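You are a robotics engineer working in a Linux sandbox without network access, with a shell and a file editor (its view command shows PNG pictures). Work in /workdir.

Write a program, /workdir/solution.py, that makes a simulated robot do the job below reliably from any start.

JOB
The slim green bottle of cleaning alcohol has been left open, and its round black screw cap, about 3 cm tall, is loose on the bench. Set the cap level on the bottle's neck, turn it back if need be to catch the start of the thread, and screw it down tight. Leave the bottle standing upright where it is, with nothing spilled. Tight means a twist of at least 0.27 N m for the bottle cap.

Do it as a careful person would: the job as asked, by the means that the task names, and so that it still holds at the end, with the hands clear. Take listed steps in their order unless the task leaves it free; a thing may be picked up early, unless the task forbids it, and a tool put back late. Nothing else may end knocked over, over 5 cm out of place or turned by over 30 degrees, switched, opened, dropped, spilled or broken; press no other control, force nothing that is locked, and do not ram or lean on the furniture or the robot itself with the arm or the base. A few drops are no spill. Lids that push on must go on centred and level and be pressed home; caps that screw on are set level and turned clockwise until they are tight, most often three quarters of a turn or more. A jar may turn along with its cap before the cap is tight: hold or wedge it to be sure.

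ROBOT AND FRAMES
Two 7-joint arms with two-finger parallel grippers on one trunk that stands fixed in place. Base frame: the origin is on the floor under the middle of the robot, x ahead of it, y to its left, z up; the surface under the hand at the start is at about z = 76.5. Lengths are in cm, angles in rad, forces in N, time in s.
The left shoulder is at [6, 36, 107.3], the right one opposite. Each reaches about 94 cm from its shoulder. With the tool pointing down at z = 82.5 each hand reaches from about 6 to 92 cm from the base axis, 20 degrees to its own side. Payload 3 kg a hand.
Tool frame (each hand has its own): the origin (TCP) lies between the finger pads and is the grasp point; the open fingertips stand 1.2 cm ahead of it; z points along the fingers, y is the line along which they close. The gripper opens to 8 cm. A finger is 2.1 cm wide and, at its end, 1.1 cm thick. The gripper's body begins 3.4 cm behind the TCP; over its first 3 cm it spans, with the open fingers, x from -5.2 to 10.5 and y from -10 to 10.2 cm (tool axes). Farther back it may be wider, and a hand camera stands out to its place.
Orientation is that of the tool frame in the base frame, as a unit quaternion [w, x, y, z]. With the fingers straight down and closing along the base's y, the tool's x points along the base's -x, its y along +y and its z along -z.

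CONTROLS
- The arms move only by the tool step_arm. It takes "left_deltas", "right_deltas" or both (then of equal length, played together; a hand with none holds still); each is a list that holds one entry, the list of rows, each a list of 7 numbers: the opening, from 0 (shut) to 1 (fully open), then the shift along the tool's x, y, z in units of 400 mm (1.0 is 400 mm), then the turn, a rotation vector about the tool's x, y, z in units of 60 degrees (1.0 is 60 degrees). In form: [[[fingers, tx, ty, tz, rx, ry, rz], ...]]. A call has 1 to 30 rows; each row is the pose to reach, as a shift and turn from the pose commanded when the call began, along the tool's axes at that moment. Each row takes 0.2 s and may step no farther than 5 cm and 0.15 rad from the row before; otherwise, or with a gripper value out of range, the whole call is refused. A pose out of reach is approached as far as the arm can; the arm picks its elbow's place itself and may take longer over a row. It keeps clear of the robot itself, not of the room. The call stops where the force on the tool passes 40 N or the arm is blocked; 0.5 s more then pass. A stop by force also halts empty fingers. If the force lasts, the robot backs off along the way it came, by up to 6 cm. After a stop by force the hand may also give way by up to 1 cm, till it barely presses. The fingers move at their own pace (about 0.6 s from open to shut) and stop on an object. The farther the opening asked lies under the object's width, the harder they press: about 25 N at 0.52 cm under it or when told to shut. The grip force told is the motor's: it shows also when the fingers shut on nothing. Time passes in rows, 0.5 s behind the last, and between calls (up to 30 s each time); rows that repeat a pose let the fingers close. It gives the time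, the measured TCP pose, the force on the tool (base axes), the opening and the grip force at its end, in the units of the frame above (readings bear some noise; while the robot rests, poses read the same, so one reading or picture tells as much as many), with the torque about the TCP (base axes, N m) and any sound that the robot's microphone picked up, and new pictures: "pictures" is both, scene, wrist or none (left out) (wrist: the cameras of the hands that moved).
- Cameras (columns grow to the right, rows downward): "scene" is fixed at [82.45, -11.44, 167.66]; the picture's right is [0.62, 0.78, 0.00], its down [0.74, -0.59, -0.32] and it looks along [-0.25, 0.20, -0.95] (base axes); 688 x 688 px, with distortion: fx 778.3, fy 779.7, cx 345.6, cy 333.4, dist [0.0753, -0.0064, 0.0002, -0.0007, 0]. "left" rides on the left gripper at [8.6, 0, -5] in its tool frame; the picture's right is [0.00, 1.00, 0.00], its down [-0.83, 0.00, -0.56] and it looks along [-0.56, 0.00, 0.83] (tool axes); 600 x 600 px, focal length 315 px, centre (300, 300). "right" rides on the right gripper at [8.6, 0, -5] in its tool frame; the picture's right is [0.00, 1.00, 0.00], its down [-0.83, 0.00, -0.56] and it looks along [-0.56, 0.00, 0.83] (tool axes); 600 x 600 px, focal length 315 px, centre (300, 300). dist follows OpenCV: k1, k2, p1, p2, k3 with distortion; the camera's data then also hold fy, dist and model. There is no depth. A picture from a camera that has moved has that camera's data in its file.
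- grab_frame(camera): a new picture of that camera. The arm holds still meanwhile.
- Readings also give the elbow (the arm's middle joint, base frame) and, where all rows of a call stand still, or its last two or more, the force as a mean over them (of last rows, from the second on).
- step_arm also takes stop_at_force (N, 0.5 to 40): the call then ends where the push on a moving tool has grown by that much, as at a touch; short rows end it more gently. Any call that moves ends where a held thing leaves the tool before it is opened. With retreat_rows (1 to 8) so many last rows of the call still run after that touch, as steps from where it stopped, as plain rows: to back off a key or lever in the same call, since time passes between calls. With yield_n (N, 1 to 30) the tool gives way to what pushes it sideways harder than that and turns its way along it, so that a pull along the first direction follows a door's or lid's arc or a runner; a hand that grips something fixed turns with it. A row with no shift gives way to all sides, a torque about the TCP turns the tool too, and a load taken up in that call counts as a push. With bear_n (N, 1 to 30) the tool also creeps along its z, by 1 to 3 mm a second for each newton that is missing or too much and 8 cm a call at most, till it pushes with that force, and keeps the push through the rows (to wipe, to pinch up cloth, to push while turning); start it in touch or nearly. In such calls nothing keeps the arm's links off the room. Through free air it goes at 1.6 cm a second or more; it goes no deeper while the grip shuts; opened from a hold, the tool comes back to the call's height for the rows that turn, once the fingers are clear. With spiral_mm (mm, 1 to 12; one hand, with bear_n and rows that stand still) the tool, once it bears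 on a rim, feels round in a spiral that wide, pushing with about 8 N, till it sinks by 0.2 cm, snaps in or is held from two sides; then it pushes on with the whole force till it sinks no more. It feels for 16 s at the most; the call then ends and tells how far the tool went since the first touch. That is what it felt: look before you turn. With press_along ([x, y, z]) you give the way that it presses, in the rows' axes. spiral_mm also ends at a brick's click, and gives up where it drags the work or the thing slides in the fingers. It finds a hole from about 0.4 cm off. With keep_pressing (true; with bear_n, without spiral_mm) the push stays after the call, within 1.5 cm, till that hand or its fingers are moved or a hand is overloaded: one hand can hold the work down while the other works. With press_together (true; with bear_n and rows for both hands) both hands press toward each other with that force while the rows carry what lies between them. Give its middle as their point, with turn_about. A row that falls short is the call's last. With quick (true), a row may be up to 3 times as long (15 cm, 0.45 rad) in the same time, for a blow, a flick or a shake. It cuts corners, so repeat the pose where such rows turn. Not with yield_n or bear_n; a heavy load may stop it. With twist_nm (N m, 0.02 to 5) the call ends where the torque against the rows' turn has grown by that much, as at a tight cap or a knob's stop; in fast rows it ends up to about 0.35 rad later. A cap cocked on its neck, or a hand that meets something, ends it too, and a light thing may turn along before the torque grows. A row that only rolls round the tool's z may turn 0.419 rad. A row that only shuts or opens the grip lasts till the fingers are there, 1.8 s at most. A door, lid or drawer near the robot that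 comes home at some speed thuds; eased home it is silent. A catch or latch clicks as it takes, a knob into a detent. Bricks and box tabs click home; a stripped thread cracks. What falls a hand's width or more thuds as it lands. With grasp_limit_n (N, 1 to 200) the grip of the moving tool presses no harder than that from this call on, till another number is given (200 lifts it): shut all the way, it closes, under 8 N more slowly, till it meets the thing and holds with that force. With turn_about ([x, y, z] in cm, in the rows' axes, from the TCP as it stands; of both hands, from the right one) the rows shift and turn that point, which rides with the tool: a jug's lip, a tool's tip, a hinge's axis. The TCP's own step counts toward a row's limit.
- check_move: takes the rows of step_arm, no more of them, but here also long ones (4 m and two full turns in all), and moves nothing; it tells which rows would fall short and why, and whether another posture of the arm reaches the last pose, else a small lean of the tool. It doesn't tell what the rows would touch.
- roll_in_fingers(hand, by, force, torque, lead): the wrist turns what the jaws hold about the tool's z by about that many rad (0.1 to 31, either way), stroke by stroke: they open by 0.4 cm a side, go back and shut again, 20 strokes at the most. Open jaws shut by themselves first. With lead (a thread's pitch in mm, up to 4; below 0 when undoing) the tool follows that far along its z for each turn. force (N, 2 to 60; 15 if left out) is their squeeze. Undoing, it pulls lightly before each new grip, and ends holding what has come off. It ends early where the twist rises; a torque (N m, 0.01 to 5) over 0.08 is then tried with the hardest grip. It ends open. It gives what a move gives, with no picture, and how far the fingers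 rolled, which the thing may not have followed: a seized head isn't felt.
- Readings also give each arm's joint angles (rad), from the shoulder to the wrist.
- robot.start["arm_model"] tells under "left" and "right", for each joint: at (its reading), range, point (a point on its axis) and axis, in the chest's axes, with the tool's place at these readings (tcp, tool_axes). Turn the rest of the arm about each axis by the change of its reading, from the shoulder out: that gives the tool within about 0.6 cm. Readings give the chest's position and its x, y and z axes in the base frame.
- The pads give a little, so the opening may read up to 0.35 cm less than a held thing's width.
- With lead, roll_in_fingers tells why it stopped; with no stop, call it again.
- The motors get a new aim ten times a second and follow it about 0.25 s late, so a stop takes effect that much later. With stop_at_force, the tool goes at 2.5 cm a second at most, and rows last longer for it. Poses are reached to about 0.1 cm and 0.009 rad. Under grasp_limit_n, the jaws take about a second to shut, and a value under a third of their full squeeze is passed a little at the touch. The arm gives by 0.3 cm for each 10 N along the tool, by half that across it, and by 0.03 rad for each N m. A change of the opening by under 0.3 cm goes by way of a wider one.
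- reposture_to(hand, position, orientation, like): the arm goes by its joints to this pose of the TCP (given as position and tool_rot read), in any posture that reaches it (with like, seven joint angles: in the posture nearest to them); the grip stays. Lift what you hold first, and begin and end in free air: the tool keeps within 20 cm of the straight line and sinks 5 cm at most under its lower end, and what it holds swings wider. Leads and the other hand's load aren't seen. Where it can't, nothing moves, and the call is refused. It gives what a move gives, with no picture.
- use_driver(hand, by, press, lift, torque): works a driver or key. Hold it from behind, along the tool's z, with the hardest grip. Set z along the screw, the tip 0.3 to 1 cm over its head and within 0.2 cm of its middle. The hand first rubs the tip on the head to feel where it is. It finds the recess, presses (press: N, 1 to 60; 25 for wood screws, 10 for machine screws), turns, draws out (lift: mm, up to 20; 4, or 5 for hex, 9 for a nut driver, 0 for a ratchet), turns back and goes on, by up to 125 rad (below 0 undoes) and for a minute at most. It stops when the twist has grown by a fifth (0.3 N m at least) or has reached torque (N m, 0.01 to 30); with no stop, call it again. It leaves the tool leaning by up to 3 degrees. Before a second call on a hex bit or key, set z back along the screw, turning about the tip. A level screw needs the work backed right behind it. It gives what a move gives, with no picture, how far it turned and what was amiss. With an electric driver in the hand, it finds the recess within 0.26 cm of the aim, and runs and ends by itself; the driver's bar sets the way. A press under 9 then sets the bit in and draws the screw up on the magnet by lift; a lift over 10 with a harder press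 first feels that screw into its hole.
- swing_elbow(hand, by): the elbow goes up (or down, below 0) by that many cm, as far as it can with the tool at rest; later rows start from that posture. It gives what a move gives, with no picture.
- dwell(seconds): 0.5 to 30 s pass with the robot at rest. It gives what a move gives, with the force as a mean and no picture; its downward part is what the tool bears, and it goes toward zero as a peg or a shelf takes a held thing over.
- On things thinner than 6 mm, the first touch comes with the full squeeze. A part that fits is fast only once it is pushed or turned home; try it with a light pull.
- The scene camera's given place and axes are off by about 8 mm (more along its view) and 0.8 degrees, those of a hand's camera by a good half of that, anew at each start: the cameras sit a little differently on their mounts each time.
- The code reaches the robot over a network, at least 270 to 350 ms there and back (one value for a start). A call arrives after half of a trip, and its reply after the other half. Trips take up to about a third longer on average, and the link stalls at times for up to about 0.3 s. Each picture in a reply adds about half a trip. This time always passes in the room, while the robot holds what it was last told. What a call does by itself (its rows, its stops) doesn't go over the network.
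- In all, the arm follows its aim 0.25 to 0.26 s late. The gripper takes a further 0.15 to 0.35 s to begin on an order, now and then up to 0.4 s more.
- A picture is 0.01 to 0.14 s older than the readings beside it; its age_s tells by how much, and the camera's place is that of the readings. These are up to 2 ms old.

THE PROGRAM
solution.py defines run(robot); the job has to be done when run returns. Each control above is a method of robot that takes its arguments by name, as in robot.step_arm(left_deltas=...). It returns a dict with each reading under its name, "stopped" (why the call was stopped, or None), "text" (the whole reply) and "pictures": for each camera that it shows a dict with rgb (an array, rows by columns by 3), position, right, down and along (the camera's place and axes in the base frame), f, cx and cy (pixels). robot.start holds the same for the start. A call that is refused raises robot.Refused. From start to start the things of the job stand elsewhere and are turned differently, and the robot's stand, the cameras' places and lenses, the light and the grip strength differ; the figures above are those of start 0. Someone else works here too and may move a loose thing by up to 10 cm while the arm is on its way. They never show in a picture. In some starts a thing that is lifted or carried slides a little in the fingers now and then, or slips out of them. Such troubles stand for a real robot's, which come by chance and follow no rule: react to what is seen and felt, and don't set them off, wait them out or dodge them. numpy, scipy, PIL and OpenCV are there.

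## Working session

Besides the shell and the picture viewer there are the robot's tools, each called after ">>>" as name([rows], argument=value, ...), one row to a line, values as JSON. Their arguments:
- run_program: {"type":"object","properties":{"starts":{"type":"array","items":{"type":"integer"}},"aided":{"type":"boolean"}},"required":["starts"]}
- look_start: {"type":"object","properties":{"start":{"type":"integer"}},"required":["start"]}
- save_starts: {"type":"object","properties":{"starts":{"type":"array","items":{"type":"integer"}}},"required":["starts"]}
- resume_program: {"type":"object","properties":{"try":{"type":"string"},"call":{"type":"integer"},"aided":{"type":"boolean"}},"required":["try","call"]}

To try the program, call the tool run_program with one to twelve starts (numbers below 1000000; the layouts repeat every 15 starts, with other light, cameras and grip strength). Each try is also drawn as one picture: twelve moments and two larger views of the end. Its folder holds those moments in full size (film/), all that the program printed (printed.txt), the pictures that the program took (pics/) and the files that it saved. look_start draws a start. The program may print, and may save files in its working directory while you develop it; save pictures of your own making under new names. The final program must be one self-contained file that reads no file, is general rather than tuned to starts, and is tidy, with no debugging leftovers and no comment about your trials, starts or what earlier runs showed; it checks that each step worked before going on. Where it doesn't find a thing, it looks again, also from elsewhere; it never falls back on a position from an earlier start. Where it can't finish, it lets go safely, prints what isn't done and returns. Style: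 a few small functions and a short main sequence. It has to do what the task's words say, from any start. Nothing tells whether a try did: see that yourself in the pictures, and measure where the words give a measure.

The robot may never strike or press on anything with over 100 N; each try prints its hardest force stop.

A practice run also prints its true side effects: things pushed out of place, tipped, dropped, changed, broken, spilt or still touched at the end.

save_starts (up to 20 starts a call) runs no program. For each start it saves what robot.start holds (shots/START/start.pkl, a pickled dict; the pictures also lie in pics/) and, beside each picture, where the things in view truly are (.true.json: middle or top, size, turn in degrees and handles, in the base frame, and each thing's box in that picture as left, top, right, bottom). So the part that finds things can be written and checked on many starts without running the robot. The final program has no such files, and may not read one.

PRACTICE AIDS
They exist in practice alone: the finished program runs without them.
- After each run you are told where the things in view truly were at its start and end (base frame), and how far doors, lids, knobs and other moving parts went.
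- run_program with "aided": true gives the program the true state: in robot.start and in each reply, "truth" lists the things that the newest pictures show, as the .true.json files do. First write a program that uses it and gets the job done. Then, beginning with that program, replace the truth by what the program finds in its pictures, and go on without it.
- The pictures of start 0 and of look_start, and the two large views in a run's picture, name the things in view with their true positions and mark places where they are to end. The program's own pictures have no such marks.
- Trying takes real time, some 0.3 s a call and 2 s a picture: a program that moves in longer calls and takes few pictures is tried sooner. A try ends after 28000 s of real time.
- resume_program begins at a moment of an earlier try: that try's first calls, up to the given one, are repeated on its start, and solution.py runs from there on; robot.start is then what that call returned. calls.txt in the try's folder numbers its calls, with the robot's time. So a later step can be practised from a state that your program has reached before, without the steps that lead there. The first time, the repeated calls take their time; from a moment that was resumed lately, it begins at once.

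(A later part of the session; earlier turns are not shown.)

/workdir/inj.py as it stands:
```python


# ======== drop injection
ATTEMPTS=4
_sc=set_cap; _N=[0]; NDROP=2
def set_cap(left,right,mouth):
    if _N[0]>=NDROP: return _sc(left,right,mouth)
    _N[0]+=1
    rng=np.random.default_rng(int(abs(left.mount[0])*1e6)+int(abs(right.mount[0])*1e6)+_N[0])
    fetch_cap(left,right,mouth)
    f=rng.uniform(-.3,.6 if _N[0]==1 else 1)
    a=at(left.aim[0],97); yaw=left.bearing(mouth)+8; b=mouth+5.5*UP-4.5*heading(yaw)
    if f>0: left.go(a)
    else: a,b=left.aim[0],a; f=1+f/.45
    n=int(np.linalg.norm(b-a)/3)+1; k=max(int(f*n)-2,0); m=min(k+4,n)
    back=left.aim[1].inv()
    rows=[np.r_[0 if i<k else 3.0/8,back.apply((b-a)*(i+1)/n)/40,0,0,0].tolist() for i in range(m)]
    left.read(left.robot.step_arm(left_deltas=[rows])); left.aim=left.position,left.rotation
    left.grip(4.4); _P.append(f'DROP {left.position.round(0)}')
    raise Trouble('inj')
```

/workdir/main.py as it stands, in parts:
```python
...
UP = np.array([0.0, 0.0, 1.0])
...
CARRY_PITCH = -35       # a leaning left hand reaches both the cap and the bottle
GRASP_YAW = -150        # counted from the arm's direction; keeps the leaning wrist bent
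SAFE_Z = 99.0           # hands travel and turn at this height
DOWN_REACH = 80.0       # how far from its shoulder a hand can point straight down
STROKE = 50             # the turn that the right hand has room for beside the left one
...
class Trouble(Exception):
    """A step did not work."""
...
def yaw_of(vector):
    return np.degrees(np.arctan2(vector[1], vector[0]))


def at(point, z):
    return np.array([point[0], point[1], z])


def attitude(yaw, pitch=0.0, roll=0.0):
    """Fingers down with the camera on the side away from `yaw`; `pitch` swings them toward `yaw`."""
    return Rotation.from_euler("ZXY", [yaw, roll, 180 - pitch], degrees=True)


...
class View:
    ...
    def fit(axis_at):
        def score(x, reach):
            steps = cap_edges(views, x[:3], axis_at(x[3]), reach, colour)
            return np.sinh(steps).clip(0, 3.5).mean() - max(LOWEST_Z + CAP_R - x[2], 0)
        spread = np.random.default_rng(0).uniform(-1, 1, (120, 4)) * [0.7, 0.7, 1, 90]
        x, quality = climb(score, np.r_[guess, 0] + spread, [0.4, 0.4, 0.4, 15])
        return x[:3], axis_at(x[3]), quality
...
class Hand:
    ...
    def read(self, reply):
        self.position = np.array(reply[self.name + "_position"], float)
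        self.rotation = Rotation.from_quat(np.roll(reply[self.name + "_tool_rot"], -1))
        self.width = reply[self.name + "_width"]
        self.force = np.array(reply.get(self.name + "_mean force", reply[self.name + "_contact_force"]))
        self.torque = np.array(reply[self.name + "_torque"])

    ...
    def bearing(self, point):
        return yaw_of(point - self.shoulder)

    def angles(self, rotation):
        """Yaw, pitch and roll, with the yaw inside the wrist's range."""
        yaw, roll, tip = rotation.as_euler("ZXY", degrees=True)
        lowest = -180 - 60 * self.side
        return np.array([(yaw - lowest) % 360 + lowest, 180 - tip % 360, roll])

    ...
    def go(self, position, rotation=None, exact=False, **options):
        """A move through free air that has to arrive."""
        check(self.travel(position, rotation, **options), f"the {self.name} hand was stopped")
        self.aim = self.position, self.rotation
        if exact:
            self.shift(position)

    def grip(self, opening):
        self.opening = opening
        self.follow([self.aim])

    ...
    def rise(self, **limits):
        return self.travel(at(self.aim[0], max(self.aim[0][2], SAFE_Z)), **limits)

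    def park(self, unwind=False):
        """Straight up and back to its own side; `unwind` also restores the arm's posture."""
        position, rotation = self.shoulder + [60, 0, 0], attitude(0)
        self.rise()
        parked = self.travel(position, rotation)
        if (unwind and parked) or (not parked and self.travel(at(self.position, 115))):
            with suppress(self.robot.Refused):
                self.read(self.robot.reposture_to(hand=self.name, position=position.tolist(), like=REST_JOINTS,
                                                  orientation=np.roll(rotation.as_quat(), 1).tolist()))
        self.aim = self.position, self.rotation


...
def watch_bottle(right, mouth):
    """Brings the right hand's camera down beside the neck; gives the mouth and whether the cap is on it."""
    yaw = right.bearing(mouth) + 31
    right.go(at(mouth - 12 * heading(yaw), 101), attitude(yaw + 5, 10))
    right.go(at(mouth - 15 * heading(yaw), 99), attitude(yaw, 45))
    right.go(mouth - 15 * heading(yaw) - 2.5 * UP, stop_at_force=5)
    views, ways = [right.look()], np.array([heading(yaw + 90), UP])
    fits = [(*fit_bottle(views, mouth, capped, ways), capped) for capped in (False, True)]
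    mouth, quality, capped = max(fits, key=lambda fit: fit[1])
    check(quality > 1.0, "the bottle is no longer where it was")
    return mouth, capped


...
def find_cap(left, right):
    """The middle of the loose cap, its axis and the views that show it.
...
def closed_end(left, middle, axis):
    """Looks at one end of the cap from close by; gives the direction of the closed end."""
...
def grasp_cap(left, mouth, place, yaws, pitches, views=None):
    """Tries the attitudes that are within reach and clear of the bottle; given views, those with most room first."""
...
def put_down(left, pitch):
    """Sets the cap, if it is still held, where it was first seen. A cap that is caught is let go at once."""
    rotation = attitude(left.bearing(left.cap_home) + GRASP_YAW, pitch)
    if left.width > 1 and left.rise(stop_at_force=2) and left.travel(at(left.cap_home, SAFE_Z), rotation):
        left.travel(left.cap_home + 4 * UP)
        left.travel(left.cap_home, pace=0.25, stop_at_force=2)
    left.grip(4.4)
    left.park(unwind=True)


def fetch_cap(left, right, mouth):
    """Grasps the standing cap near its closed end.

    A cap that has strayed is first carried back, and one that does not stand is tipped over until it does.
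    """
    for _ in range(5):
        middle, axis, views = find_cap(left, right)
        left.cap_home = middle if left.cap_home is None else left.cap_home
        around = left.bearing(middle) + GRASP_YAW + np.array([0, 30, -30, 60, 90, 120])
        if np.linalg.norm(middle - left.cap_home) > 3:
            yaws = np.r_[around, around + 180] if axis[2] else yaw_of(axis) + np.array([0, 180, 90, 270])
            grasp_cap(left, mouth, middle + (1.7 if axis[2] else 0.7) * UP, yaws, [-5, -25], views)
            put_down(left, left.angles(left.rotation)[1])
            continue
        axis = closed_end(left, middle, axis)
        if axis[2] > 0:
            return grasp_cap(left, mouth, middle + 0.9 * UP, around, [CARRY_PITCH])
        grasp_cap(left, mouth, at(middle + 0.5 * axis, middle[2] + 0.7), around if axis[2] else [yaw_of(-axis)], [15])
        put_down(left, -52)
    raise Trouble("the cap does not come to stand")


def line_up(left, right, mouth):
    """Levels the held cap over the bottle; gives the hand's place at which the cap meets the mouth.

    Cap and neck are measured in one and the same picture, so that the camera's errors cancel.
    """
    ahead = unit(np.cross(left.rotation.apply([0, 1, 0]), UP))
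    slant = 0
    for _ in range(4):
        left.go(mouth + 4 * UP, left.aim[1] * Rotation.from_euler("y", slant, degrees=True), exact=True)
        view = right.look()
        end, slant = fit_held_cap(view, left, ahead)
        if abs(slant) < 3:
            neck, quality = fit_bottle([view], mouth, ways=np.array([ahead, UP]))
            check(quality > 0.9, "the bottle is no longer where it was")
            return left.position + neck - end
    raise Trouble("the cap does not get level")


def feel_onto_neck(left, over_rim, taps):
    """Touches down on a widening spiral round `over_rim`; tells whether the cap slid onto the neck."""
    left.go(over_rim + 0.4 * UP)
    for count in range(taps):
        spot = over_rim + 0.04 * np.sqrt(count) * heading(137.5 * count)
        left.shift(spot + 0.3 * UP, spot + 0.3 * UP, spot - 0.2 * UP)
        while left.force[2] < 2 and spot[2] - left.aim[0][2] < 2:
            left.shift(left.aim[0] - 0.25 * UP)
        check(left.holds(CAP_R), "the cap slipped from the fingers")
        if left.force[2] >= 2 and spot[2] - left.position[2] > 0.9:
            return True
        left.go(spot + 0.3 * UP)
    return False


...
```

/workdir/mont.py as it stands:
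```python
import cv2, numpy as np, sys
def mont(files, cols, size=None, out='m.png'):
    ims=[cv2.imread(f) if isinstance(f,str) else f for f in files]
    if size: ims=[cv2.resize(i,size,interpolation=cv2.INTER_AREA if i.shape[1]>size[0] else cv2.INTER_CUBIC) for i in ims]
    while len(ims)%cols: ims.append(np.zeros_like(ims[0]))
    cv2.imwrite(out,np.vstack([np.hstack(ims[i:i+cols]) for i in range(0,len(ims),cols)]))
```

```bash
cd /workdir && cp main.py main_v5.py && grep -h -o 'heard: [a-z ]*' runs/03[345]*/log.txt | sort | uniq -c; python - <<'EOF'
s=open('main.py').read()
def rep(a,b):
    global s
    assert s.count(a)==1,(s.count(a),a)
    s=s.replace(a,b)
rep('''        """Straight up and back to its own side; `unwind` also restores the arm's posture."""
        position, rotation = self.shoulder + [60, 0, 0], attitude(0)
        self.rise()
''','''        """Lets go, rises and goes back to its own side; `unwind` also restores the arm's posture."""
        position, rotation = self.shoulder + [60, 0, 0], attitude(0)
        if self.opening == 0:
            self.grip(self.width + 2)
        self.rise()
''')
rep('''    mouth, quality, capped = max(fits, key=lambda fit: fit[1])
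''','''    mouth, quality, capped = max(fits, key=lambda fit: fit[1] - abs(fit[0][2] - mouth[2]) / 2)
''')
rep('''    left.grip(4.4)
    left.park(unwind=True)
''','''    left.park(unwind=True)
''')
a=s.index('def fetch_cap'); b=s.index('def line_up')
s=s[:a]+'''def ready_cap(left, right, mouth):
    """Sees to it that the cap stands on its open end; gives its middle.

    A cap that has strayed is carried back, and one that lies or stands on its head is tipped over.
    """
    for _ in range(5):
        middle, axis, views = find_cap(left, right)
        left.cap_home = middle if left.cap_home is None else left.cap_home
        around = left.bearing(middle) + GRASP_YAWS
        if np.linalg.norm(middle - left.cap_home) > 3:
            yaws = np.r_[around, around + 180] if axis[2] else yaw_of(axis) + np.array([0, 180, 90, 270])
            grasp_cap(left, mouth, middle + (1.7 if axis[2] else 0.7) * UP, yaws, [-5, -25], views)
            put_down(left, left.angles(left.rotation)[1])
            continue
        axis = closed_end(left, middle, axis)
        if axis[2] > 0:
            return middle
        yaws = around if axis[2] else [yaw_of(-axis)]
        grasp_cap(left, mouth, at(middle + 0.5 * axis, middle[2] + 0.7), yaws, [15])
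        put_down(left, -52)
    raise Trouble("the cap does not come to stand")


'''+s[b:]
rep('''    fetch_cap(left, right, mouth)
    try:
        left.go(at(left.aim[0], mouth[2] + 5.5))
        watch_bottle(right, mouth)
''','''    middle = ready_cap(left, right, mouth)
    watch_bottle(right, mouth)
    grasp_cap(left, mouth, middle + 0.9 * UP, left.bearing(middle) + GRASP_YAWS, [CARRY_PITCH])
    try:
        left.go(at(left.aim[0], mouth[2] + 5.5))
''')
rep('''        left.go(spot + 0.3 * UP)
    return False
''','''        over_rim = at(over_rim, max(over_rim[2], left.position[2]))
        left.go(at(spot, over_rim[2] + 0.3))
    return False
''')
rep('''GRASP_YAW = -150        # counted from the arm's direction; keeps the leaning wrist bent
''','''GRASP_YAW = -150        # counted from the arm's direction; keeps the leaning wrist bent
GRASP_YAWS = GRASP_YAW + np.array([0, 30, -30, 60, 90, 120])
''')
open('main.py','w').write(s)
t=open('inj.py').read()
t=t.replace("    fetch_cap(left,right,mouth)\n","    m=ready_cap(left,right,mouth); grasp_cap(left, mouth, m + 0.9 * UP, left.bearing(m) + GRASP_YAWS, [CARRY_PITCH])\n")
open('inj.py','w').write(t)
EOF
cat main.py tail.py > solution.py; python -c "import solution"; awk 'length>120{print FILENAME": "FNR": "length}' main.py
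```

```text
      8 heard: thud
main.py: 311: 123
main.py: 451: 123
```

>>> run_program(starts=[33,35,38,30,25,22,48,50])

```text
start 33: the program ran to its end; ended at 243 s after 131 calls; force stops 0; side effects: none; picture: runs/036_start33/film.png
truly, at the start (base frame, cm): alcohol bottle middle [76.8, -1.8, 84.0], turned -109.0 degrees; short stand iron plug middle [53.7, -23.0, 80.1], turned 90.0 degrees; worn green sponge middle [66.8, -11.2, 78.0]; iron strip switch middle [53.6, -17.5, 78.1], turned to -12.0 degrees (shut -12.0, open 12.0); spring stand iron cord middle [67.1, -19.8, 78.0]; spare led board middle [72.0, -15.1, 79.3], turned -93.0 degrees; spring stand iron plug middle [53.7, -29.0, 80.1], turned 90.0 degrees; teal sponge middle [69.7, -3.6, 78.3]; short stand iron cord middle [68.1, -21.3, 77.1]; spare led bulb middle [75.9, -15.3, 78.4], turned -93.0 degrees; flux brush middle [69.1, -23.9, 77.0], turned -85.0 degrees; tweezers middle [52.9, 32.2, 75.5], turned 76.0 degrees; tweezer leaf middle [53.2, 30.9, 75.4], turned to -0.0 degrees (shut 0.0, open 4.0); spare bulb diffuser middle [74.5, -23.0, 78.3], turned -90.0 degrees; bottle cap middle [62.0, 25.0, 76.5], turned -90.0 degrees; broken plug shell middle [78.5, -9.3, 77.0], turned -40.0 degrees
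truly, at the end (base frame, cm): alcohol bottle middle [76.9, -1.9, 84.0], turned -109.0 degrees; spring stand iron plug middle [53.7, -29.0, 80.1], turned 90.0 degrees; thread seal tape spool middle [66.1, 37.0, 76.3], turned -90.0 degrees; short stand iron plug middle [53.7, -23.0, 80.1], turned 90.0 degrees; amber screwdriver middle [66.4, 44.3, 75.7], turned -151.0 degrees; bridge rectifier middle [66.2, 31.0, 75.2], turned -98.0 degrees; red test probe middle [59.4, 39.6, 75.5], turned 97.0 degrees; spare bulb diffuser middle [74.5, -23.0, 78.3], turned -90.0 degrees; flux brush middle [69.1, -23.9, 77.0], turned -85.0 degrees; faulty led bulb middle [67.5, 50.2, 76.9], turned -104.0 degrees; spring stand iron cord middle [67.1, -19.7, 78.0]; short stand iron cord middle [68.1, -21.3, 77.1]; multimeter dial middle [82.4, 24.6, 79.8], turned to 345.0 degrees (shut 0.0, open 345.0); red probe lead middle [55.5, 41.2, 75.3]; multimeter power button middle [85.8, 27.3, 80.2], slid to -0.0 (shut 0.0, open 0.2); tweezer leaf middle [53.2, 30.9, 75.4], turned to -0.0 degrees (shut 0.0, open 4.0)
truly, parts that move: iron strip switch turns from -12 (shut) to 12 (open) degrees: -12 at the start, -12 to -12 on the way, -12 at the end; tweezer leaf turns from 0 (shut) to 4 (open) degrees: -0 at the start, -0 to -0 on the way, -0 at the end; spring stand iron heat wheel turns from 0 (shut) to 270 (open) degrees: 162 at the start, 162 to 162 on the way, 162 at the end; short stand iron heat wheel turns from 0 (shut) to 270 (open) degrees: 162 at the start, 162 to 162 on the way, 162 at the end; multimeter dial turns from 0 (shut) to 345 (open) degrees: 345 at the start, 345 to 345 on the way, 345 at the end; pump release button slides from 0 (shut) to 3 (open) mm: -0 at the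 start, -0 to -0 on the way, -0 at the end; pump plunger slides from 0 (shut) to 40 (open) mm: 38 at the start, 38 to 38 on the way, 38 at the end; multimeter power button slides from 0 (shut) to 2 (open) mm: -0 at the start, -0 to -0 on the way, -0 at the end
The cap is on and tight, with a twist of 0.40 N m.
cap dark [62.  25.  76.3] up | open -0.04 | G [-161.  -35.] | taps 7 [-0.05  0.  ] | turn 150 | turn 115 maxF 5

start 35: the program ran to its end; ended at 256 s after 136 calls; force stops 0; side effects: none; picture: runs/036_start35/film.png
truly, at the start (base frame, cm): alcohol bottle middle [76.2, -8.1, 84.0], turned 98.0 degrees; short stand iron plug middle [53.7, -28.0, 80.1], turned 90.0 degrees; iron strip switch middle [53.6, -22.5, 78.1], turned to -12.0 degrees (shut -12.0, open 12.0); spring stand iron plug middle [53.7, -34.0, 80.1], turned 90.0 degrees; worn green sponge middle [66.8, -16.2, 78.0]; spring stand iron cord middle [67.1, -24.8, 78.0]; tweezer leaf middle [53.2, 25.9, 75.4], turned to -0.0 degrees (shut 0.0, open 4.0); tweezers middle [52.9, 27.2, 75.5], turned 76.0 degrees; red test probe middle [59.4, 34.6, 75.5], turned 97.0 degrees; spare led board middle [72.0, -20.1, 79.3], turned -93.0 degrees; red probe lead middle [55.5, 36.2, 75.3]; thread seal tape spool middle [66.1, 32.0, 76.3], turned -90.0 degrees; bottle cap middle [62.0, 20.0, 76.5], turned -90.0 degrees; driver chip middle [53.3, 38.0, 75.1], turned -50.0 degrees; teal sponge middle [69.7, -8.6, 78.3]; short stand iron cord middle [68.1, -26.3, 77.1]
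truly, at the end (base frame, cm): alcohol bottle middle [76.2, -8.2, 84.0], turned 98.0 degrees; spring stand iron plug middle [53.7, -34.0, 80.1], turned 90.0 degrees; short stand iron plug middle [53.7, -28.0, 80.1], turned 90.0 degrees; thread seal tape spool middle [66.1, 32.0, 76.3], turned -90.0 degrees; spare bulb diffuser middle [74.5, -28.0, 78.3], turned -90.0 degrees; faulty led board middle [63.7, 46.2, 77.8], turned -104.0 degrees; spring stand iron cord middle [67.1, -24.8, 78.0]; flux brush middle [69.1, -28.9, 77.0], turned -85.0 degrees; amber screwdriver middle [66.4, 39.3, 75.7], turned -151.0 degrees; faulty led bulb middle [67.5, 45.2, 76.9], turned -104.0 degrees; short stand iron cord middle [68.1, -26.3, 77.1]; red test probe middle [59.4, 34.6, 75.5], turned 97.0 degrees; spare led board middle [72.0, -20.1, 79.3], turned -93.0 degrees; bottle cap middle [76.2, -8.2, 91.4], turned -31.0 degrees; bridge rectifier middle [66.2, 26.0, 75.2], turned -98.0 degrees; red probe lead middle [55.5, 36.2, 75.3]
truly, parts that move: iron strip switch turns from -12 (shut) to 12 (open) degrees: -12 at the start, -12 to -12 on the way, -12 at the end; tweezer leaf turns from 0 (shut) to 4 (open) degrees: -0 at the start, -0 to -0 on the way, -0 at the end; spring stand iron heat wheel turns from 0 (shut) to 270 (open) degrees: 162 at the start, 162 to 162 on the way, 162 at the end; short stand iron heat wheel turns from 0 (shut) to 270 (open) degrees: 162 at the start, 162 to 162 on the way, 162 at the end; pump release button slides from 0 (shut) to 3 (open) mm: -0 at the start, -0 to -0 on the way, -0 at the end; pump plunger slides from 0 (shut) to 40 (open) mm: 38 at the start, 38 to 38 on the way, 38 at the end; multimeter dial turns from 0 (shut) to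 345 (open) degrees: 345 at the start, 345 to 345 on the way, 345 at the end; multimeter power button slides from 0 (shut) to 2 (open) mm: -0 at the start, -0 to -0 on the way, -0 at the end
The cap is on and tight, with a twist of 0.39 N m.
cap dark [62.  20.  76.4] up | open -0.05 | G [-166.  -35.] | taps 12 [-0.04 -0.13] | turn 150 | turn 115 maxF 5

start 38: the program ran to its end; ended at 245 s after 131 calls; force stops 0; side effects: none; picture: runs/036_start38/film.png
truly, at the start (base frame, cm): alcohol bottle middle [81.8, -2.7, 84.0], turned -164.0 degrees; short stand iron plug middle [58.7, -23.0, 80.1], turned 90.0 degrees; iron strip switch middle [58.6, -17.5, 78.1], turned to -12.0 degrees (shut -12.0, open 12.0); spring stand iron plug middle [58.7, -29.0, 80.1], turned 90.0 degrees; tweezers middle [57.9, 32.2, 75.5], turned 76.0 degrees; tweezer leaf middle [58.2, 30.9, 75.4], turned to -0.0 degrees (shut 0.0, open 4.0); worn green sponge middle [71.8, -11.2, 78.0]; spring stand iron cord middle [72.1, -19.8, 78.0]; red probe lead middle [60.5, 41.2, 75.3]; driver chip middle [58.3, 43.0, 75.1], turned -50.0 degrees; red test probe middle [64.4, 39.6, 75.5], turned 97.0 degrees; bottle cap middle [67.0, 25.0, 76.5], turned -90.0 degrees; short stand iron cord middle [73.1, -21.3, 77.1]; teal sponge middle [74.7, -3.6, 78.3]; spare led board middle [77.0, -15.1, 79.3], turned -93.0 degrees; flux brush middle [74.1, -23.9, 77.0], turned -85.0 degrees
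truly, at the end (base frame, cm): alcohol bottle middle [81.9, -2.8, 84.0], turned -165.0 degrees; spring stand iron plug middle [58.7, -29.0, 80.1], turned 90.0 degrees; short stand iron plug middle [58.7, -23.0, 80.1], turned 90.0 degrees; thread seal tape spool middle [71.1, 37.0, 76.3], turned -90.0 degrees; red test probe middle [64.4, 39.6, 75.5], turned 97.0 degrees; amber screwdriver middle [71.4, 44.3, 75.7], turned -151.0 degrees; bridge rectifier middle [71.2, 31.0, 75.2], turned -98.0 degrees; red probe lead middle [60.5, 41.2, 75.3]; tweezer leaf middle [58.2, 30.9, 75.4], turned to -0.0 degrees (shut 0.0, open 4.0); tweezers middle [57.9, 32.2, 75.5], turned 76.0 degrees; faulty led board middle [68.7, 51.2, 77.8], turned -104.0 degrees; flux brush middle [74.1, -23.9, 77.0], turned -85.0 degrees; spring stand iron cord middle [72.1, -19.8, 78.0]; driver chip middle [58.3, 43.0, 75.1], turned -50.0 degrees; short stand iron cord middle [73.1, -21.3, 77.1]; faulty led bulb middle [72.5, 50.2, 76.9], turned -104.0 degrees
truly, parts that move: iron strip switch turns from -12 (shut) to 12 (open) degrees: -12 at the start, -12 to -12 on the way, -12 at the end; tweezer leaf turns from 0 (shut) to 4 (open) degrees: -0 at the start, -0 to -0 on the way, -0 at the end; spring stand iron heat wheel turns from 0 (shut) to 270 (open) degrees: 162 at the start, 162 to 162 on the way, 162 at the end; pump release button slides from 0 (shut) to 3 (open) mm: -0 at the start, -0 to -0 on the way, -0 at the end; pump plunger slides from 0 (shut) to 40 (open) mm: 38 at the start, 38 to 38 on the way, 38 at the end; short stand iron heat wheel turns from 0 (shut) to 270 (open) degrees: 162 at the start, 162 to 162 on the way, 162 at the end; multimeter dial turns from 0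 (shut) to 345 (open) degrees: 345 at the start, 345 to 345 on the way, 345 at the end
The cap is on and tight, with a twist of 0.39 N m.
cap dark [67.1 25.  76.3] up | open -0.02 | G [-160.  -35.] | taps 7 [ 0.02 -0.01] | turn 150 | turn 115 maxF 4

start 30: the program ran to its end; ended at 254 s after 134 calls; force stops 0; side effects: none; picture: runs/036_start30/film.png
truly, at the start (base frame, cm): alcohol bottle middle [81.4, -8.3, 84.0], turned 169.0 degrees; short stand iron plug middle [58.7, -28.0, 80.1], turned 90.0 degrees; spring stand iron plug middle [58.7, -34.0, 80.1], turned 90.0 degrees; iron strip switch middle [58.6, -22.5, 78.1], turned to -12.0 degrees (shut -12.0, open 12.0); bottle cap middle [67.0, 20.0, 76.5], turned -90.0 degrees; tweezer leaf middle [58.1, 25.9, 75.4], turned to -0.0 degrees (shut 0.0, open 4.0); tweezers middle [57.9, 27.2, 75.5], turned 76.0 degrees; thread seal tape spool middle [71.1, 32.0, 76.3], turned -90.0 degrees; bridge rectifier middle [71.2, 26.0, 75.2], turned -98.0 degrees; red test probe middle [64.4, 34.6, 75.5], turned 97.0 degrees; desoldering pump middle [70.7, 12.5, 76.3], turned -173.0 degrees; pump release button middle [74.6, 13.0, 77.5], slid to -0.0 (shut 0.0, open 0.3); red probe lead middle [60.5, 36.2, 75.3]; amber screwdriver middle [71.4, 39.3, 75.7], turned -151.0 degrees; driver chip middle [58.3, 38.0, 75.1], turned -50.0 degrees; pump plunger middle [76.3, 13.2, 76.6], slid to 3.8 (shut 0.0, open 4.0)
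truly, at the end (base frame, cm): alcohol bottle middle [81.5, -8.4, 84.0], turned 169.0 degrees; spring stand iron plug middle [58.7, -34.0, 80.1], turned 90.0 degrees; short stand iron plug middle [58.7, -28.0, 80.1], turned 90.0 degrees; faulty led board middle [68.7, 46.2, 77.8], turned -104.0 degrees; thread seal tape spool middle [71.1, 32.0, 76.3], turned -90.0 degrees; amber screwdriver middle [71.4, 39.3, 75.7], turned -151.0 degrees; red test probe middle [64.4, 34.6, 75.5], turned 97.0 degrees; spring stand iron cord middle [72.1, -24.8, 78.0]; faulty led bulb middle [72.5, 45.2, 76.9], turned -104.0 degrees; flux brush middle [74.1, -28.9, 77.0], turned -85.0 degrees; red probe lead middle [60.5, 36.2, 75.3]; short stand iron cord middle [73.1, -26.3, 77.1]; spare bulb diffuser middle [79.5, -28.0, 78.3], turned -90.0 degrees; driver chip middle [58.3, 38.0, 75.1], turned -50.0 degrees; iron strip switch middle [58.6, -22.5, 78.1], turned to -12.0 degrees (shut -12.0, open 12.0); black probe lead middle [64.6, 46.9, 75.4]
truly, parts that move: iron strip switch turns from -12 (shut) to 12 (open) degrees: -12 at the start, -12 to -12 on the way, -12 at the end; tweezer leaf turns from 0 (shut) to 4 (open) degrees: -0 at the start, -0 to -0 on the way, -0 at the end; pump release button slides from 0 (shut) to 3 (open) mm: -0 at the start, -0 to -0 on the way, -0 at the end; pump plunger slides from 0 (shut) to 40 (open) mm: 38 at the start, 38 to 38 on the way, 38 at the end; spring stand iron heat wheel turns from 0 (shut) to 270 (open) degrees: 162 at the start, 162 to 162 on the way, 162 at the end; short stand iron heat wheel turns from 0 (shut) to 270 (open) degrees: 162 at the start, 162 to 162 on the way, 162 at the end; multimeter dial turns from 0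 (shut) to 345 (open) degrees: 345 at the start, 345 to 345 on the way, 345 at the end
The cap is on and tight, with a twist of 0.43 N m.
cap dark [67.  19.9 76.3] up | open -0.03 | G [-165.  -35.] | taps 10 [-0.04 -0.  ] | turn 150 | turn 115 maxF 5

start 25: the program ran to its end; ended at 267 s after 140 calls; force stops 0; side effects: none; picture: runs/036_start25/film.png
truly, at the start (base frame, cm): alcohol bottle middle [76.2, -6.4, 84.0], turned 71.0 degrees; short stand iron plug middle [53.7, -28.0, 80.1], turned 90.0 degrees; iron strip switch middle [53.6, -22.5, 78.1], turned to -12.0 degrees (shut -12.0, open 12.0); spring stand iron plug middle [53.7, -34.0, 80.1], turned 90.0 degrees; worn green sponge middle [66.8, -16.2, 78.0]; spring stand iron cord middle [67.1, -24.8, 78.0]; tweezers middle [52.9, 27.2, 75.5], turned 76.0 degrees; tweezer leaf middle [53.2, 25.9, 75.4], turned to -0.0 degrees (shut 0.0, open 4.0); spare led board middle [72.0, -20.1, 79.3], turned -93.0 degrees; short stand iron cord middle [68.1, -26.3, 77.1]; flux brush middle [69.1, -28.9, 77.0], turned -85.0 degrees; bottle cap middle [62.0, 20.0, 76.5], turned -90.0 degrees; red probe lead middle [55.5, 36.2, 75.3]; teal sponge middle [69.7, -8.6, 78.3]; driver chip middle [53.3, 38.0, 75.1], turned -50.0 degrees; red test probe middle [59.4, 34.6, 75.5], turned 97.0 degrees
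truly, at the end (base frame, cm): alcohol bottle middle [76.2, -6.3, 84.0], turned 71.0 degrees; spring stand iron plug middle [53.7, -34.0, 80.1], turned 90.0 degrees; short stand iron plug middle [53.7, -28.0, 80.1], turned 90.0 degrees; spare bulb diffuser middle [74.5, -28.0, 78.3], turned -90.0 degrees; flux brush middle [69.1, -28.9, 77.0], turned -85.0 degrees; spring stand iron cord middle [67.1, -24.8, 78.0]; thread seal tape spool middle [66.1, 32.0, 76.3], turned -90.0 degrees; short stand iron cord middle [68.1, -26.3, 77.1]; amber screwdriver middle [66.4, 39.3, 75.7], turned -151.0 degrees; faulty led bulb middle [67.5, 45.2, 76.9], turned -104.0 degrees; red test probe middle [59.4, 34.6, 75.5], turned 97.0 degrees; spare led board middle [72.0, -20.1, 79.3], turned -93.0 degrees; bridge rectifier middle [66.2, 26.0, 75.2], turned -98.0 degrees; red probe lead middle [55.5, 36.2, 75.3]; spare led bulb middle [75.9, -20.3, 78.4], turned -93.0 degrees; precision screwdriver middle [78.0, 38.5, 75.7], turned -103.0 degrees
truly, parts that move: iron strip switch turns from -12 (shut) to 12 (open) degrees: -12 at the start, -12 to -12 on the way, -12 at the end; tweezer leaf turns from 0 (shut) to 4 (open) degrees: -0 at the start, -0 to -0 on the way, -0 at the end; spring stand iron heat wheel turns from 0 (shut) to 270 (open) degrees: 162 at the start, 162 to 162 on the way, 162 at the end; short stand iron heat wheel turns from 0 (shut) to 270 (open) degrees: 162 at the start, 162 to 162 on the way, 162 at the end; pump release button slides from 0 (shut) to 3 (open) mm: -0 at the start, -0 to -0 on the way, -0 at the end; pump plunger slides from 0 (shut) to 40 (open) mm: 38 at the start, 38 to 38 on the way, 38 at the end; multimeter dial turns from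 0 (shut) to 345 (open) degrees: 345 at the start, 345 to 345 on the way, 345 at the end; multimeter power button slides from 0 (shut) to 2 (open) mm: -0 at the start, -0 to -0 on the way, -0 at the end
The cap is on and tight, with a twist of 0.44 N m.
cap dark [62.  20.  76.3] up | open -0.03 | G [-166.  -35.] | taps 16 [-0.03  0.  ] | turn 150 | turn 115 maxF 6

start 22: the program ran to its end; ended at 239 s after 133 calls; force stops 0; side effects: none; picture: runs/036_start22/film.png
truly, at the start (base frame, cm): alcohol bottle middle [71.3, -1.9, 84.0], turned -122.0 degrees; bottle cap middle [57.0, 25.0, 76.5], turned -90.0 degrees; tweezer leaf middle [48.2, 30.9, 75.4], turned to -0.0 degrees (shut 0.0, open 4.0); tweezers middle [47.9, 32.2, 75.5], turned 76.0 degrees; spare led board middle [67.0, -15.1, 79.3], turned -93.0 degrees; bridge rectifier middle [61.2, 31.0, 75.2], turned -98.0 degrees; red test probe middle [54.4, 39.6, 75.5], turned 97.0 degrees; thread seal tape spool middle [61.1, 37.0, 76.3], turned -90.0 degrees; spring stand iron cord middle [62.1, -19.8, 78.0]; desoldering pump middle [60.7, 17.5, 76.3], turned -173.0 degrees; pump release button middle [64.6, 17.9, 77.5], slid to -0.0 (shut 0.0, open 0.3); spare led bulb middle [70.9, -15.3, 78.4], turned -93.0 degrees; spare bulb diffuser middle [69.5, -23.0, 78.3], turned -90.0 degrees; short stand iron plug middle [48.7, -23.0, 80.1], turned 90.0 degrees; worn green sponge middle [61.8, -11.2, 78.0]; red probe lead middle [50.5, 41.2, 75.3]
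truly, at the end (base frame, cm): alcohol bottle middle [71.4, -2.2, 84.0], turned -122.0 degrees; thread seal tape spool middle [61.1, 37.0, 76.3], turned -90.0 degrees; multimeter dial middle [77.4, 24.6, 79.8], turned to 345.0 degrees (shut 0.0, open 345.0); yellow screwdriver middle [88.7, 38.0, 82.2], turned 1.0 degrees; orange screwdriver middle [89.0, 34.0, 82.4], turned 12.0 degrees; multimeter power button middle [80.8, 27.3, 80.2], slid to -0.0 (shut 0.0, open 0.2); spare bulb diffuser middle [69.5, -23.0, 78.3], turned -90.0 degrees; bridge rectifier middle [61.2, 31.0, 75.2], turned -98.0 degrees; spring stand iron plug middle [48.7, -29.0, 80.1], turned 90.0 degrees; amber screwdriver middle [61.4, 44.3, 75.7], turned -151.0 degrees; socket board switch middle [97.2, -26.5, 101.1], turned to 12.0 degrees (shut -12.0, open 12.0); flux brush middle [64.1, -23.9, 77.0], turned -85.0 degrees; precision screwdriver middle [73.0, 43.5, 75.7], turned -103.0 degrees; faulty led bulb middle [62.5, 50.2, 76.9], turned -104.0 degrees; red test probe middle [54.4, 39.6, 75.5], turned 97.0 degrees; spring stand iron cord middle [62.1, -19.8, 78.0]
truly, parts that move: tweezer leaf turns from 0 (shut) to 4 (open) degrees: -0 at the start, -0 to -0 on the way, -0 at the end; pump release button slides from 0 (shut) to 3 (open) mm: -0 at the start, -0 to -0 on the way, -0 at the end; multimeter dial turns from 0 (shut) to 345 (open) degrees: 345 at the start, 345 to 345 on the way, 345 at the end; multimeter power button slides from 0 (shut) to 2 (open) mm: -0 at the start, -0 to -0 on the way, -0 at the end; spring stand iron heat wheel turns from 0 (shut) to 270 (open) degrees: 162 at the start, 162 to 162 on the way, 162 at the end; short stand iron heat wheel turns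 from 0 (shut) to 270 (open) degrees: 162 at the start, 162 to 162 on the way, 162 at the end; iron strip switch turns from -12 (shut) to 12 (open) degrees: -12 at the start, -12 to -12 on the way, -12 at the end; pump plunger slides from 0 (shut) to 40 (open) mm: 38 at the start, 38 to 38 on the way, 38 at the end
The cap is on and tight, with a twist of 0.40 N m.
cap dark [57.  25.  76.1] up | open -0.00 | G [-162.  -35.] | taps 9 [-0.02  0.01] | turn 150 | turn 115 maxF 6

start 48: the program ran to its end; ended at 246 s after 131 calls; force stops 0; side effects: none; picture: runs/036_start48/film.png
truly, at the start (base frame, cm): alcohol bottle middle [76.8, -1.8, 84.0], turned -109.0 degrees; short stand iron plug middle [53.7, -23.0, 80.1], turned 90.0 degrees; spare led board middle [72.0, -15.1, 79.3], turned -93.0 degrees; spring stand iron cord middle [67.1, -19.8, 78.0]; worn green sponge middle [66.8, -11.2, 78.0]; spring stand iron plug middle [53.7, -29.0, 80.1], turned 90.0 degrees; iron strip switch middle [53.6, -17.5, 78.1], turned to -12.0 degrees (shut -12.0, open 12.0); short stand iron cord middle [68.1, -21.3, 77.1]; spare led bulb middle [75.9, -15.3, 78.4], turned -93.0 degrees; spare bulb diffuser middle [74.5, -23.0, 78.3], turned -90.0 degrees; flux brush middle [69.1, -23.9, 77.0], turned -85.0 degrees; teal sponge middle [69.7, -3.6, 78.3]; plastic tub middle [87.8, -19.5, 84.0], turned -90.0 degrees; broken plug shell middle [78.5, -9.3, 77.0], turned -40.0 degrees; tweezers middle [52.9, 32.2, 75.5], turned 76.0 degrees; tweezer leaf middle [53.2, 30.9, 75.4], turned to -0.0 degrees (shut 0.0, open 4.0)
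truly, at the end (base frame, cm): alcohol bottle middle [76.9, -1.8, 84.0], turned -110.0 degrees; spring stand iron plug middle [53.7, -29.0, 80.1], turned 90.0 degrees; thread seal tape spool middle [66.1, 37.0, 76.3], turned -90.0 degrees; short stand iron plug middle [53.7, -23.0, 80.1], turned 90.0 degrees; amber screwdriver middle [66.4, 44.3, 75.7], turned -151.0 degrees; bridge rectifier middle [66.2, 31.0, 75.2], turned -98.0 degrees; spare bulb diffuser middle [74.5, -23.0, 78.3], turned -90.0 degrees; red test probe middle [59.4, 39.6, 75.5], turned 97.0 degrees; flux brush middle [69.1, -23.9, 77.0], turned -85.0 degrees; spring stand iron cord middle [67.1, -19.8, 78.0]; short stand iron cord middle [68.1, -21.3, 77.1]; faulty led bulb middle [67.5, 50.2, 76.9], turned -104.0 degrees; multimeter dial middle [82.4, 24.6, 79.8], turned to 345.0 degrees (shut 0.0, open 345.0); red probe lead middle [55.5, 41.2, 75.3]; tweezer leaf middle [53.2, 30.9, 75.4], turned to -0.0 degrees (shut 0.0, open 4.0); multimeter power button middle [85.8, 27.3, 80.2], slid to -0.0 (shut 0.0, open 0.2)
truly, parts that move: iron strip switch turns from -12 (shut) to 12 (open) degrees: -12 at the start, -12 to -12 on the way, -12 at the end; tweezer leaf turns from 0 (shut) to 4 (open) degrees: -0 at the start, -0 to -0 on the way, -0 at the end; multimeter dial turns from 0 (shut) to 345 (open) degrees: 345 at the start, 345 to 345 on the way, 345 at the end; spring stand iron heat wheel turns from 0 (shut) to 270 (open) degrees: 162 at the start, 162 to 162 on the way, 162 at the end; multimeter power button slides from 0 (shut) to 2 (open) mm: -0 at the start, -0 to -0 on the way, -0 at the end; pump release button slides from 0 (shut) to 3 (open) mm: -0 at the start, -0 to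 -0 on the way, -0 at the end; pump plunger slides from 0 (shut) to 40 (open) mm: 38 at the start, 38 to 38 on the way, 38 at the end; short stand iron heat wheel turns from 0 (shut) to 270 (open) degrees: 162 at the start, 162 to 162 on the way, 162 at the end
The cap is on and tight, with a twist of 0.40 N m.
cap dark [62.  25.  76.4] up | open -0.06 | G [-161.  -35.] | taps 7 [-0.06 -0.05] | turn 150 | turn 115 maxF 4

start 50: the program ran to its end; ended at 258 s after 135 calls; force stops 0; side effects: none; picture: runs/036_start50/film.png
truly, at the start (base frame, cm): alcohol bottle middle [76.2, -8.1, 84.0], turned 98.0 degrees; short stand iron plug middle [53.7, -28.0, 80.1], turned 90.0 degrees; spring stand iron plug middle [53.7, -34.0, 80.1], turned 90.0 degrees; iron strip switch middle [53.6, -22.5, 78.1], turned to -12.0 degrees (shut -12.0, open 12.0); tweezers middle [52.9, 27.2, 75.5], turned 76.0 degrees; tweezer leaf middle [53.2, 25.9, 75.4], turned to -0.0 degrees (shut 0.0, open 4.0); spring stand iron cord middle [67.1, -24.8, 78.0]; bottle cap middle [62.0, 20.0, 76.5], turned -90.0 degrees; worn green sponge middle [66.8, -16.2, 78.0]; short stand iron cord middle [68.1, -26.3, 77.1]; red probe lead middle [55.5, 36.2, 75.3]; flux brush middle [69.1, -28.9, 77.0], turned -85.0 degrees; red test probe middle [59.4, 34.6, 75.5], turned 97.0 degrees; driver chip middle [53.3, 38.0, 75.1], turned -50.0 degrees; spare led board middle [72.0, -20.1, 79.3], turned -93.0 degrees; desoldering pump middle [65.7, 12.5, 76.3], turned -173.0 degrees
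truly, at the end (base frame, cm): alcohol bottle middle [76.3, -8.0, 84.0], turned 98.0 degrees; spring stand iron plug middle [53.7, -34.0, 80.1], turned 90.0 degrees; short stand iron plug middle [53.7, -28.0, 80.1], turned 90.0 degrees; spare bulb diffuser middle [74.5, -28.0, 78.3], turned -90.0 degrees; thread seal tape spool middle [66.1, 32.0, 76.3], turned -90.0 degrees; spring stand iron cord middle [67.1, -24.8, 78.0]; flux brush middle [69.1, -28.9, 77.0], turned -85.0 degrees; faulty led board middle [63.7, 46.2, 77.8], turned -104.0 degrees; amber screwdriver middle [66.4, 39.3, 75.7], turned -151.0 degrees; faulty led bulb middle [67.5, 45.2, 76.9], turned -104.0 degrees; short stand iron cord middle [68.1, -26.3, 77.1]; red test probe middle [59.4, 34.6, 75.5], turned 97.0 degrees; spare led board middle [72.0, -20.1, 79.3], turned -93.0 degrees; bridge rectifier middle [66.2, 26.0, 75.2], turned -98.0 degrees; red probe lead middle [55.5, 36.2, 75.3]; bottle cap middle [76.3, -8.0, 91.4], turned -29.0 degrees
truly, parts that move: iron strip switch turns from -12 (shut) to 12 (open) degrees: -12 at the start, -12 to -12 on the way, -12 at the end; tweezer leaf turns from 0 (shut) to 4 (open) degrees: -0 at the start, -0 to -0 on the way, -0 at the end; spring stand iron heat wheel turns from 0 (shut) to 270 (open) degrees: 162 at the start, 162 to 162 on the way, 162 at the end; short stand iron heat wheel turns from 0 (shut) to 270 (open) degrees: 162 at the start, 162 to 162 on the way, 162 at the end; pump release button slides from 0 (shut) to 3 (open) mm: -0 at the start, -0 to -0 on the way, -0 at the end; pump plunger slides from 0 (shut) to 40 (open) mm: 38 at the start, 38 to 38 on the way, 38 at the end; multimeter dial turns from 0 (shut) to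 345 (open) degrees: 345 at the start, 345 to 345 on the way, 345 at the end; multimeter power button slides from 0 (shut) to 2 (open) mm: -0 at the start, -0 to -0 on the way, -0 at the end
The cap is on and tight, with a twist of 0.39 N m.
cap dark [62.  19.9 76.4] up | open -0.02 | G [-166.  -35.] | taps 12 [0.08 0.03] | turn 150 | turn 112 maxF 6
```

```bash
cd /workdir && ls runs/036_start33/film; cat > t13.py <<'EOF'
import cv2,glob,numpy as np,sys
from mont import mont
Z=[]
for d in sorted(sum([glob.glob(f'runs/{r}_*') for r in sys.argv[1:]],[])):
    F=sorted(glob.glob(d+'/film/*.*')); F=[f for f in F if 'end' not in f]
    a,b=cv2.imread(F[0]),cv2.imread(F[11])
    df=np.abs(cv2.GaussianBlur(a,(0,0),1.5).astype(int)-cv2.GaussianBlur(b,(0,0),1.5)).max(2)
    z=np.clip(a*0.5+df[...,None]*np.array([0,0,4]),0,255).astype(np.uint8)
    z=cv2.resize(z[z.shape[0]//4:],(300,225)); cv2.putText(z,d[5:],(3,15),0,.5,(255,255,255),1); Z.append(z)
mont(Z,5,(300,225),'v/a.png')
EOF
python t13.py 033 035 036
```

```text
00_0s.png
01_18s.png
02_37s.png
03_58s.png
04_78s.png
05_95s.png
06_106s.png
07_128s.png
08_153s.png
09_183s.png
10_217s.png
11_243s.png
```

View /workdir/v/a.png

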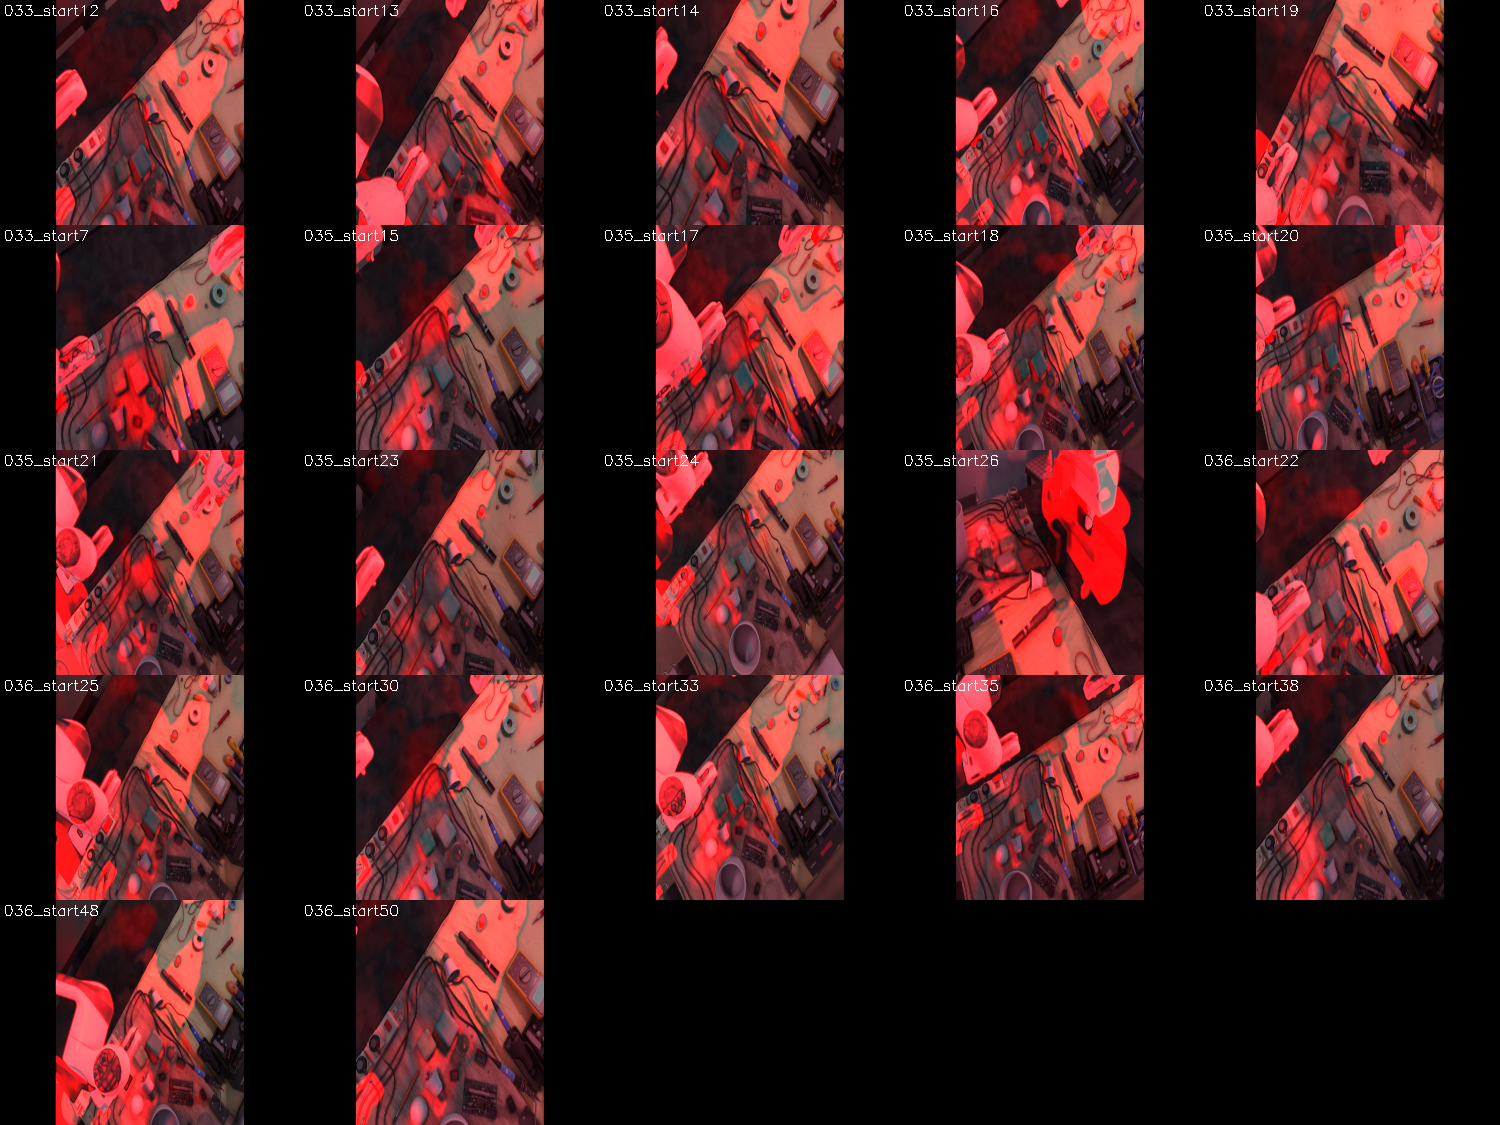

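```bash
cd /workdir && cat > inj3.py <<'EOF'

ATTEMPTS=7
_C={}
def _once(k,n=0):
    _C[k]=_C.get(k,0)+1; return _C[k]==n+1
_fb=find_bottle
def find_bottle(right):
    m=_fb(right); return m+np.array([3,6,0]) if _once('fb') else m
_fc2=find_cap
def find_cap(l,r):
    m,a,v=_fc2(l,r); return (m+np.array([-3.5,2.5,0]) if _once('fc') else m),a,v
_fa=fit_bottle_from_above
def fit_bottle_from_above(v,m):
    return _fa(v,m+np.array([-4,3,0]) if _once('fa') else m)
_hb=hold_bottle
def hold_bottle(l,m,y,v):
    return _hb(l,m+np.array([-4,3,0]) if _once('hb') else m,y,v)
EOF
cat main.py tail.py inj3.py > solution.py; python -c "import solution"
```

```text
(no output)
```

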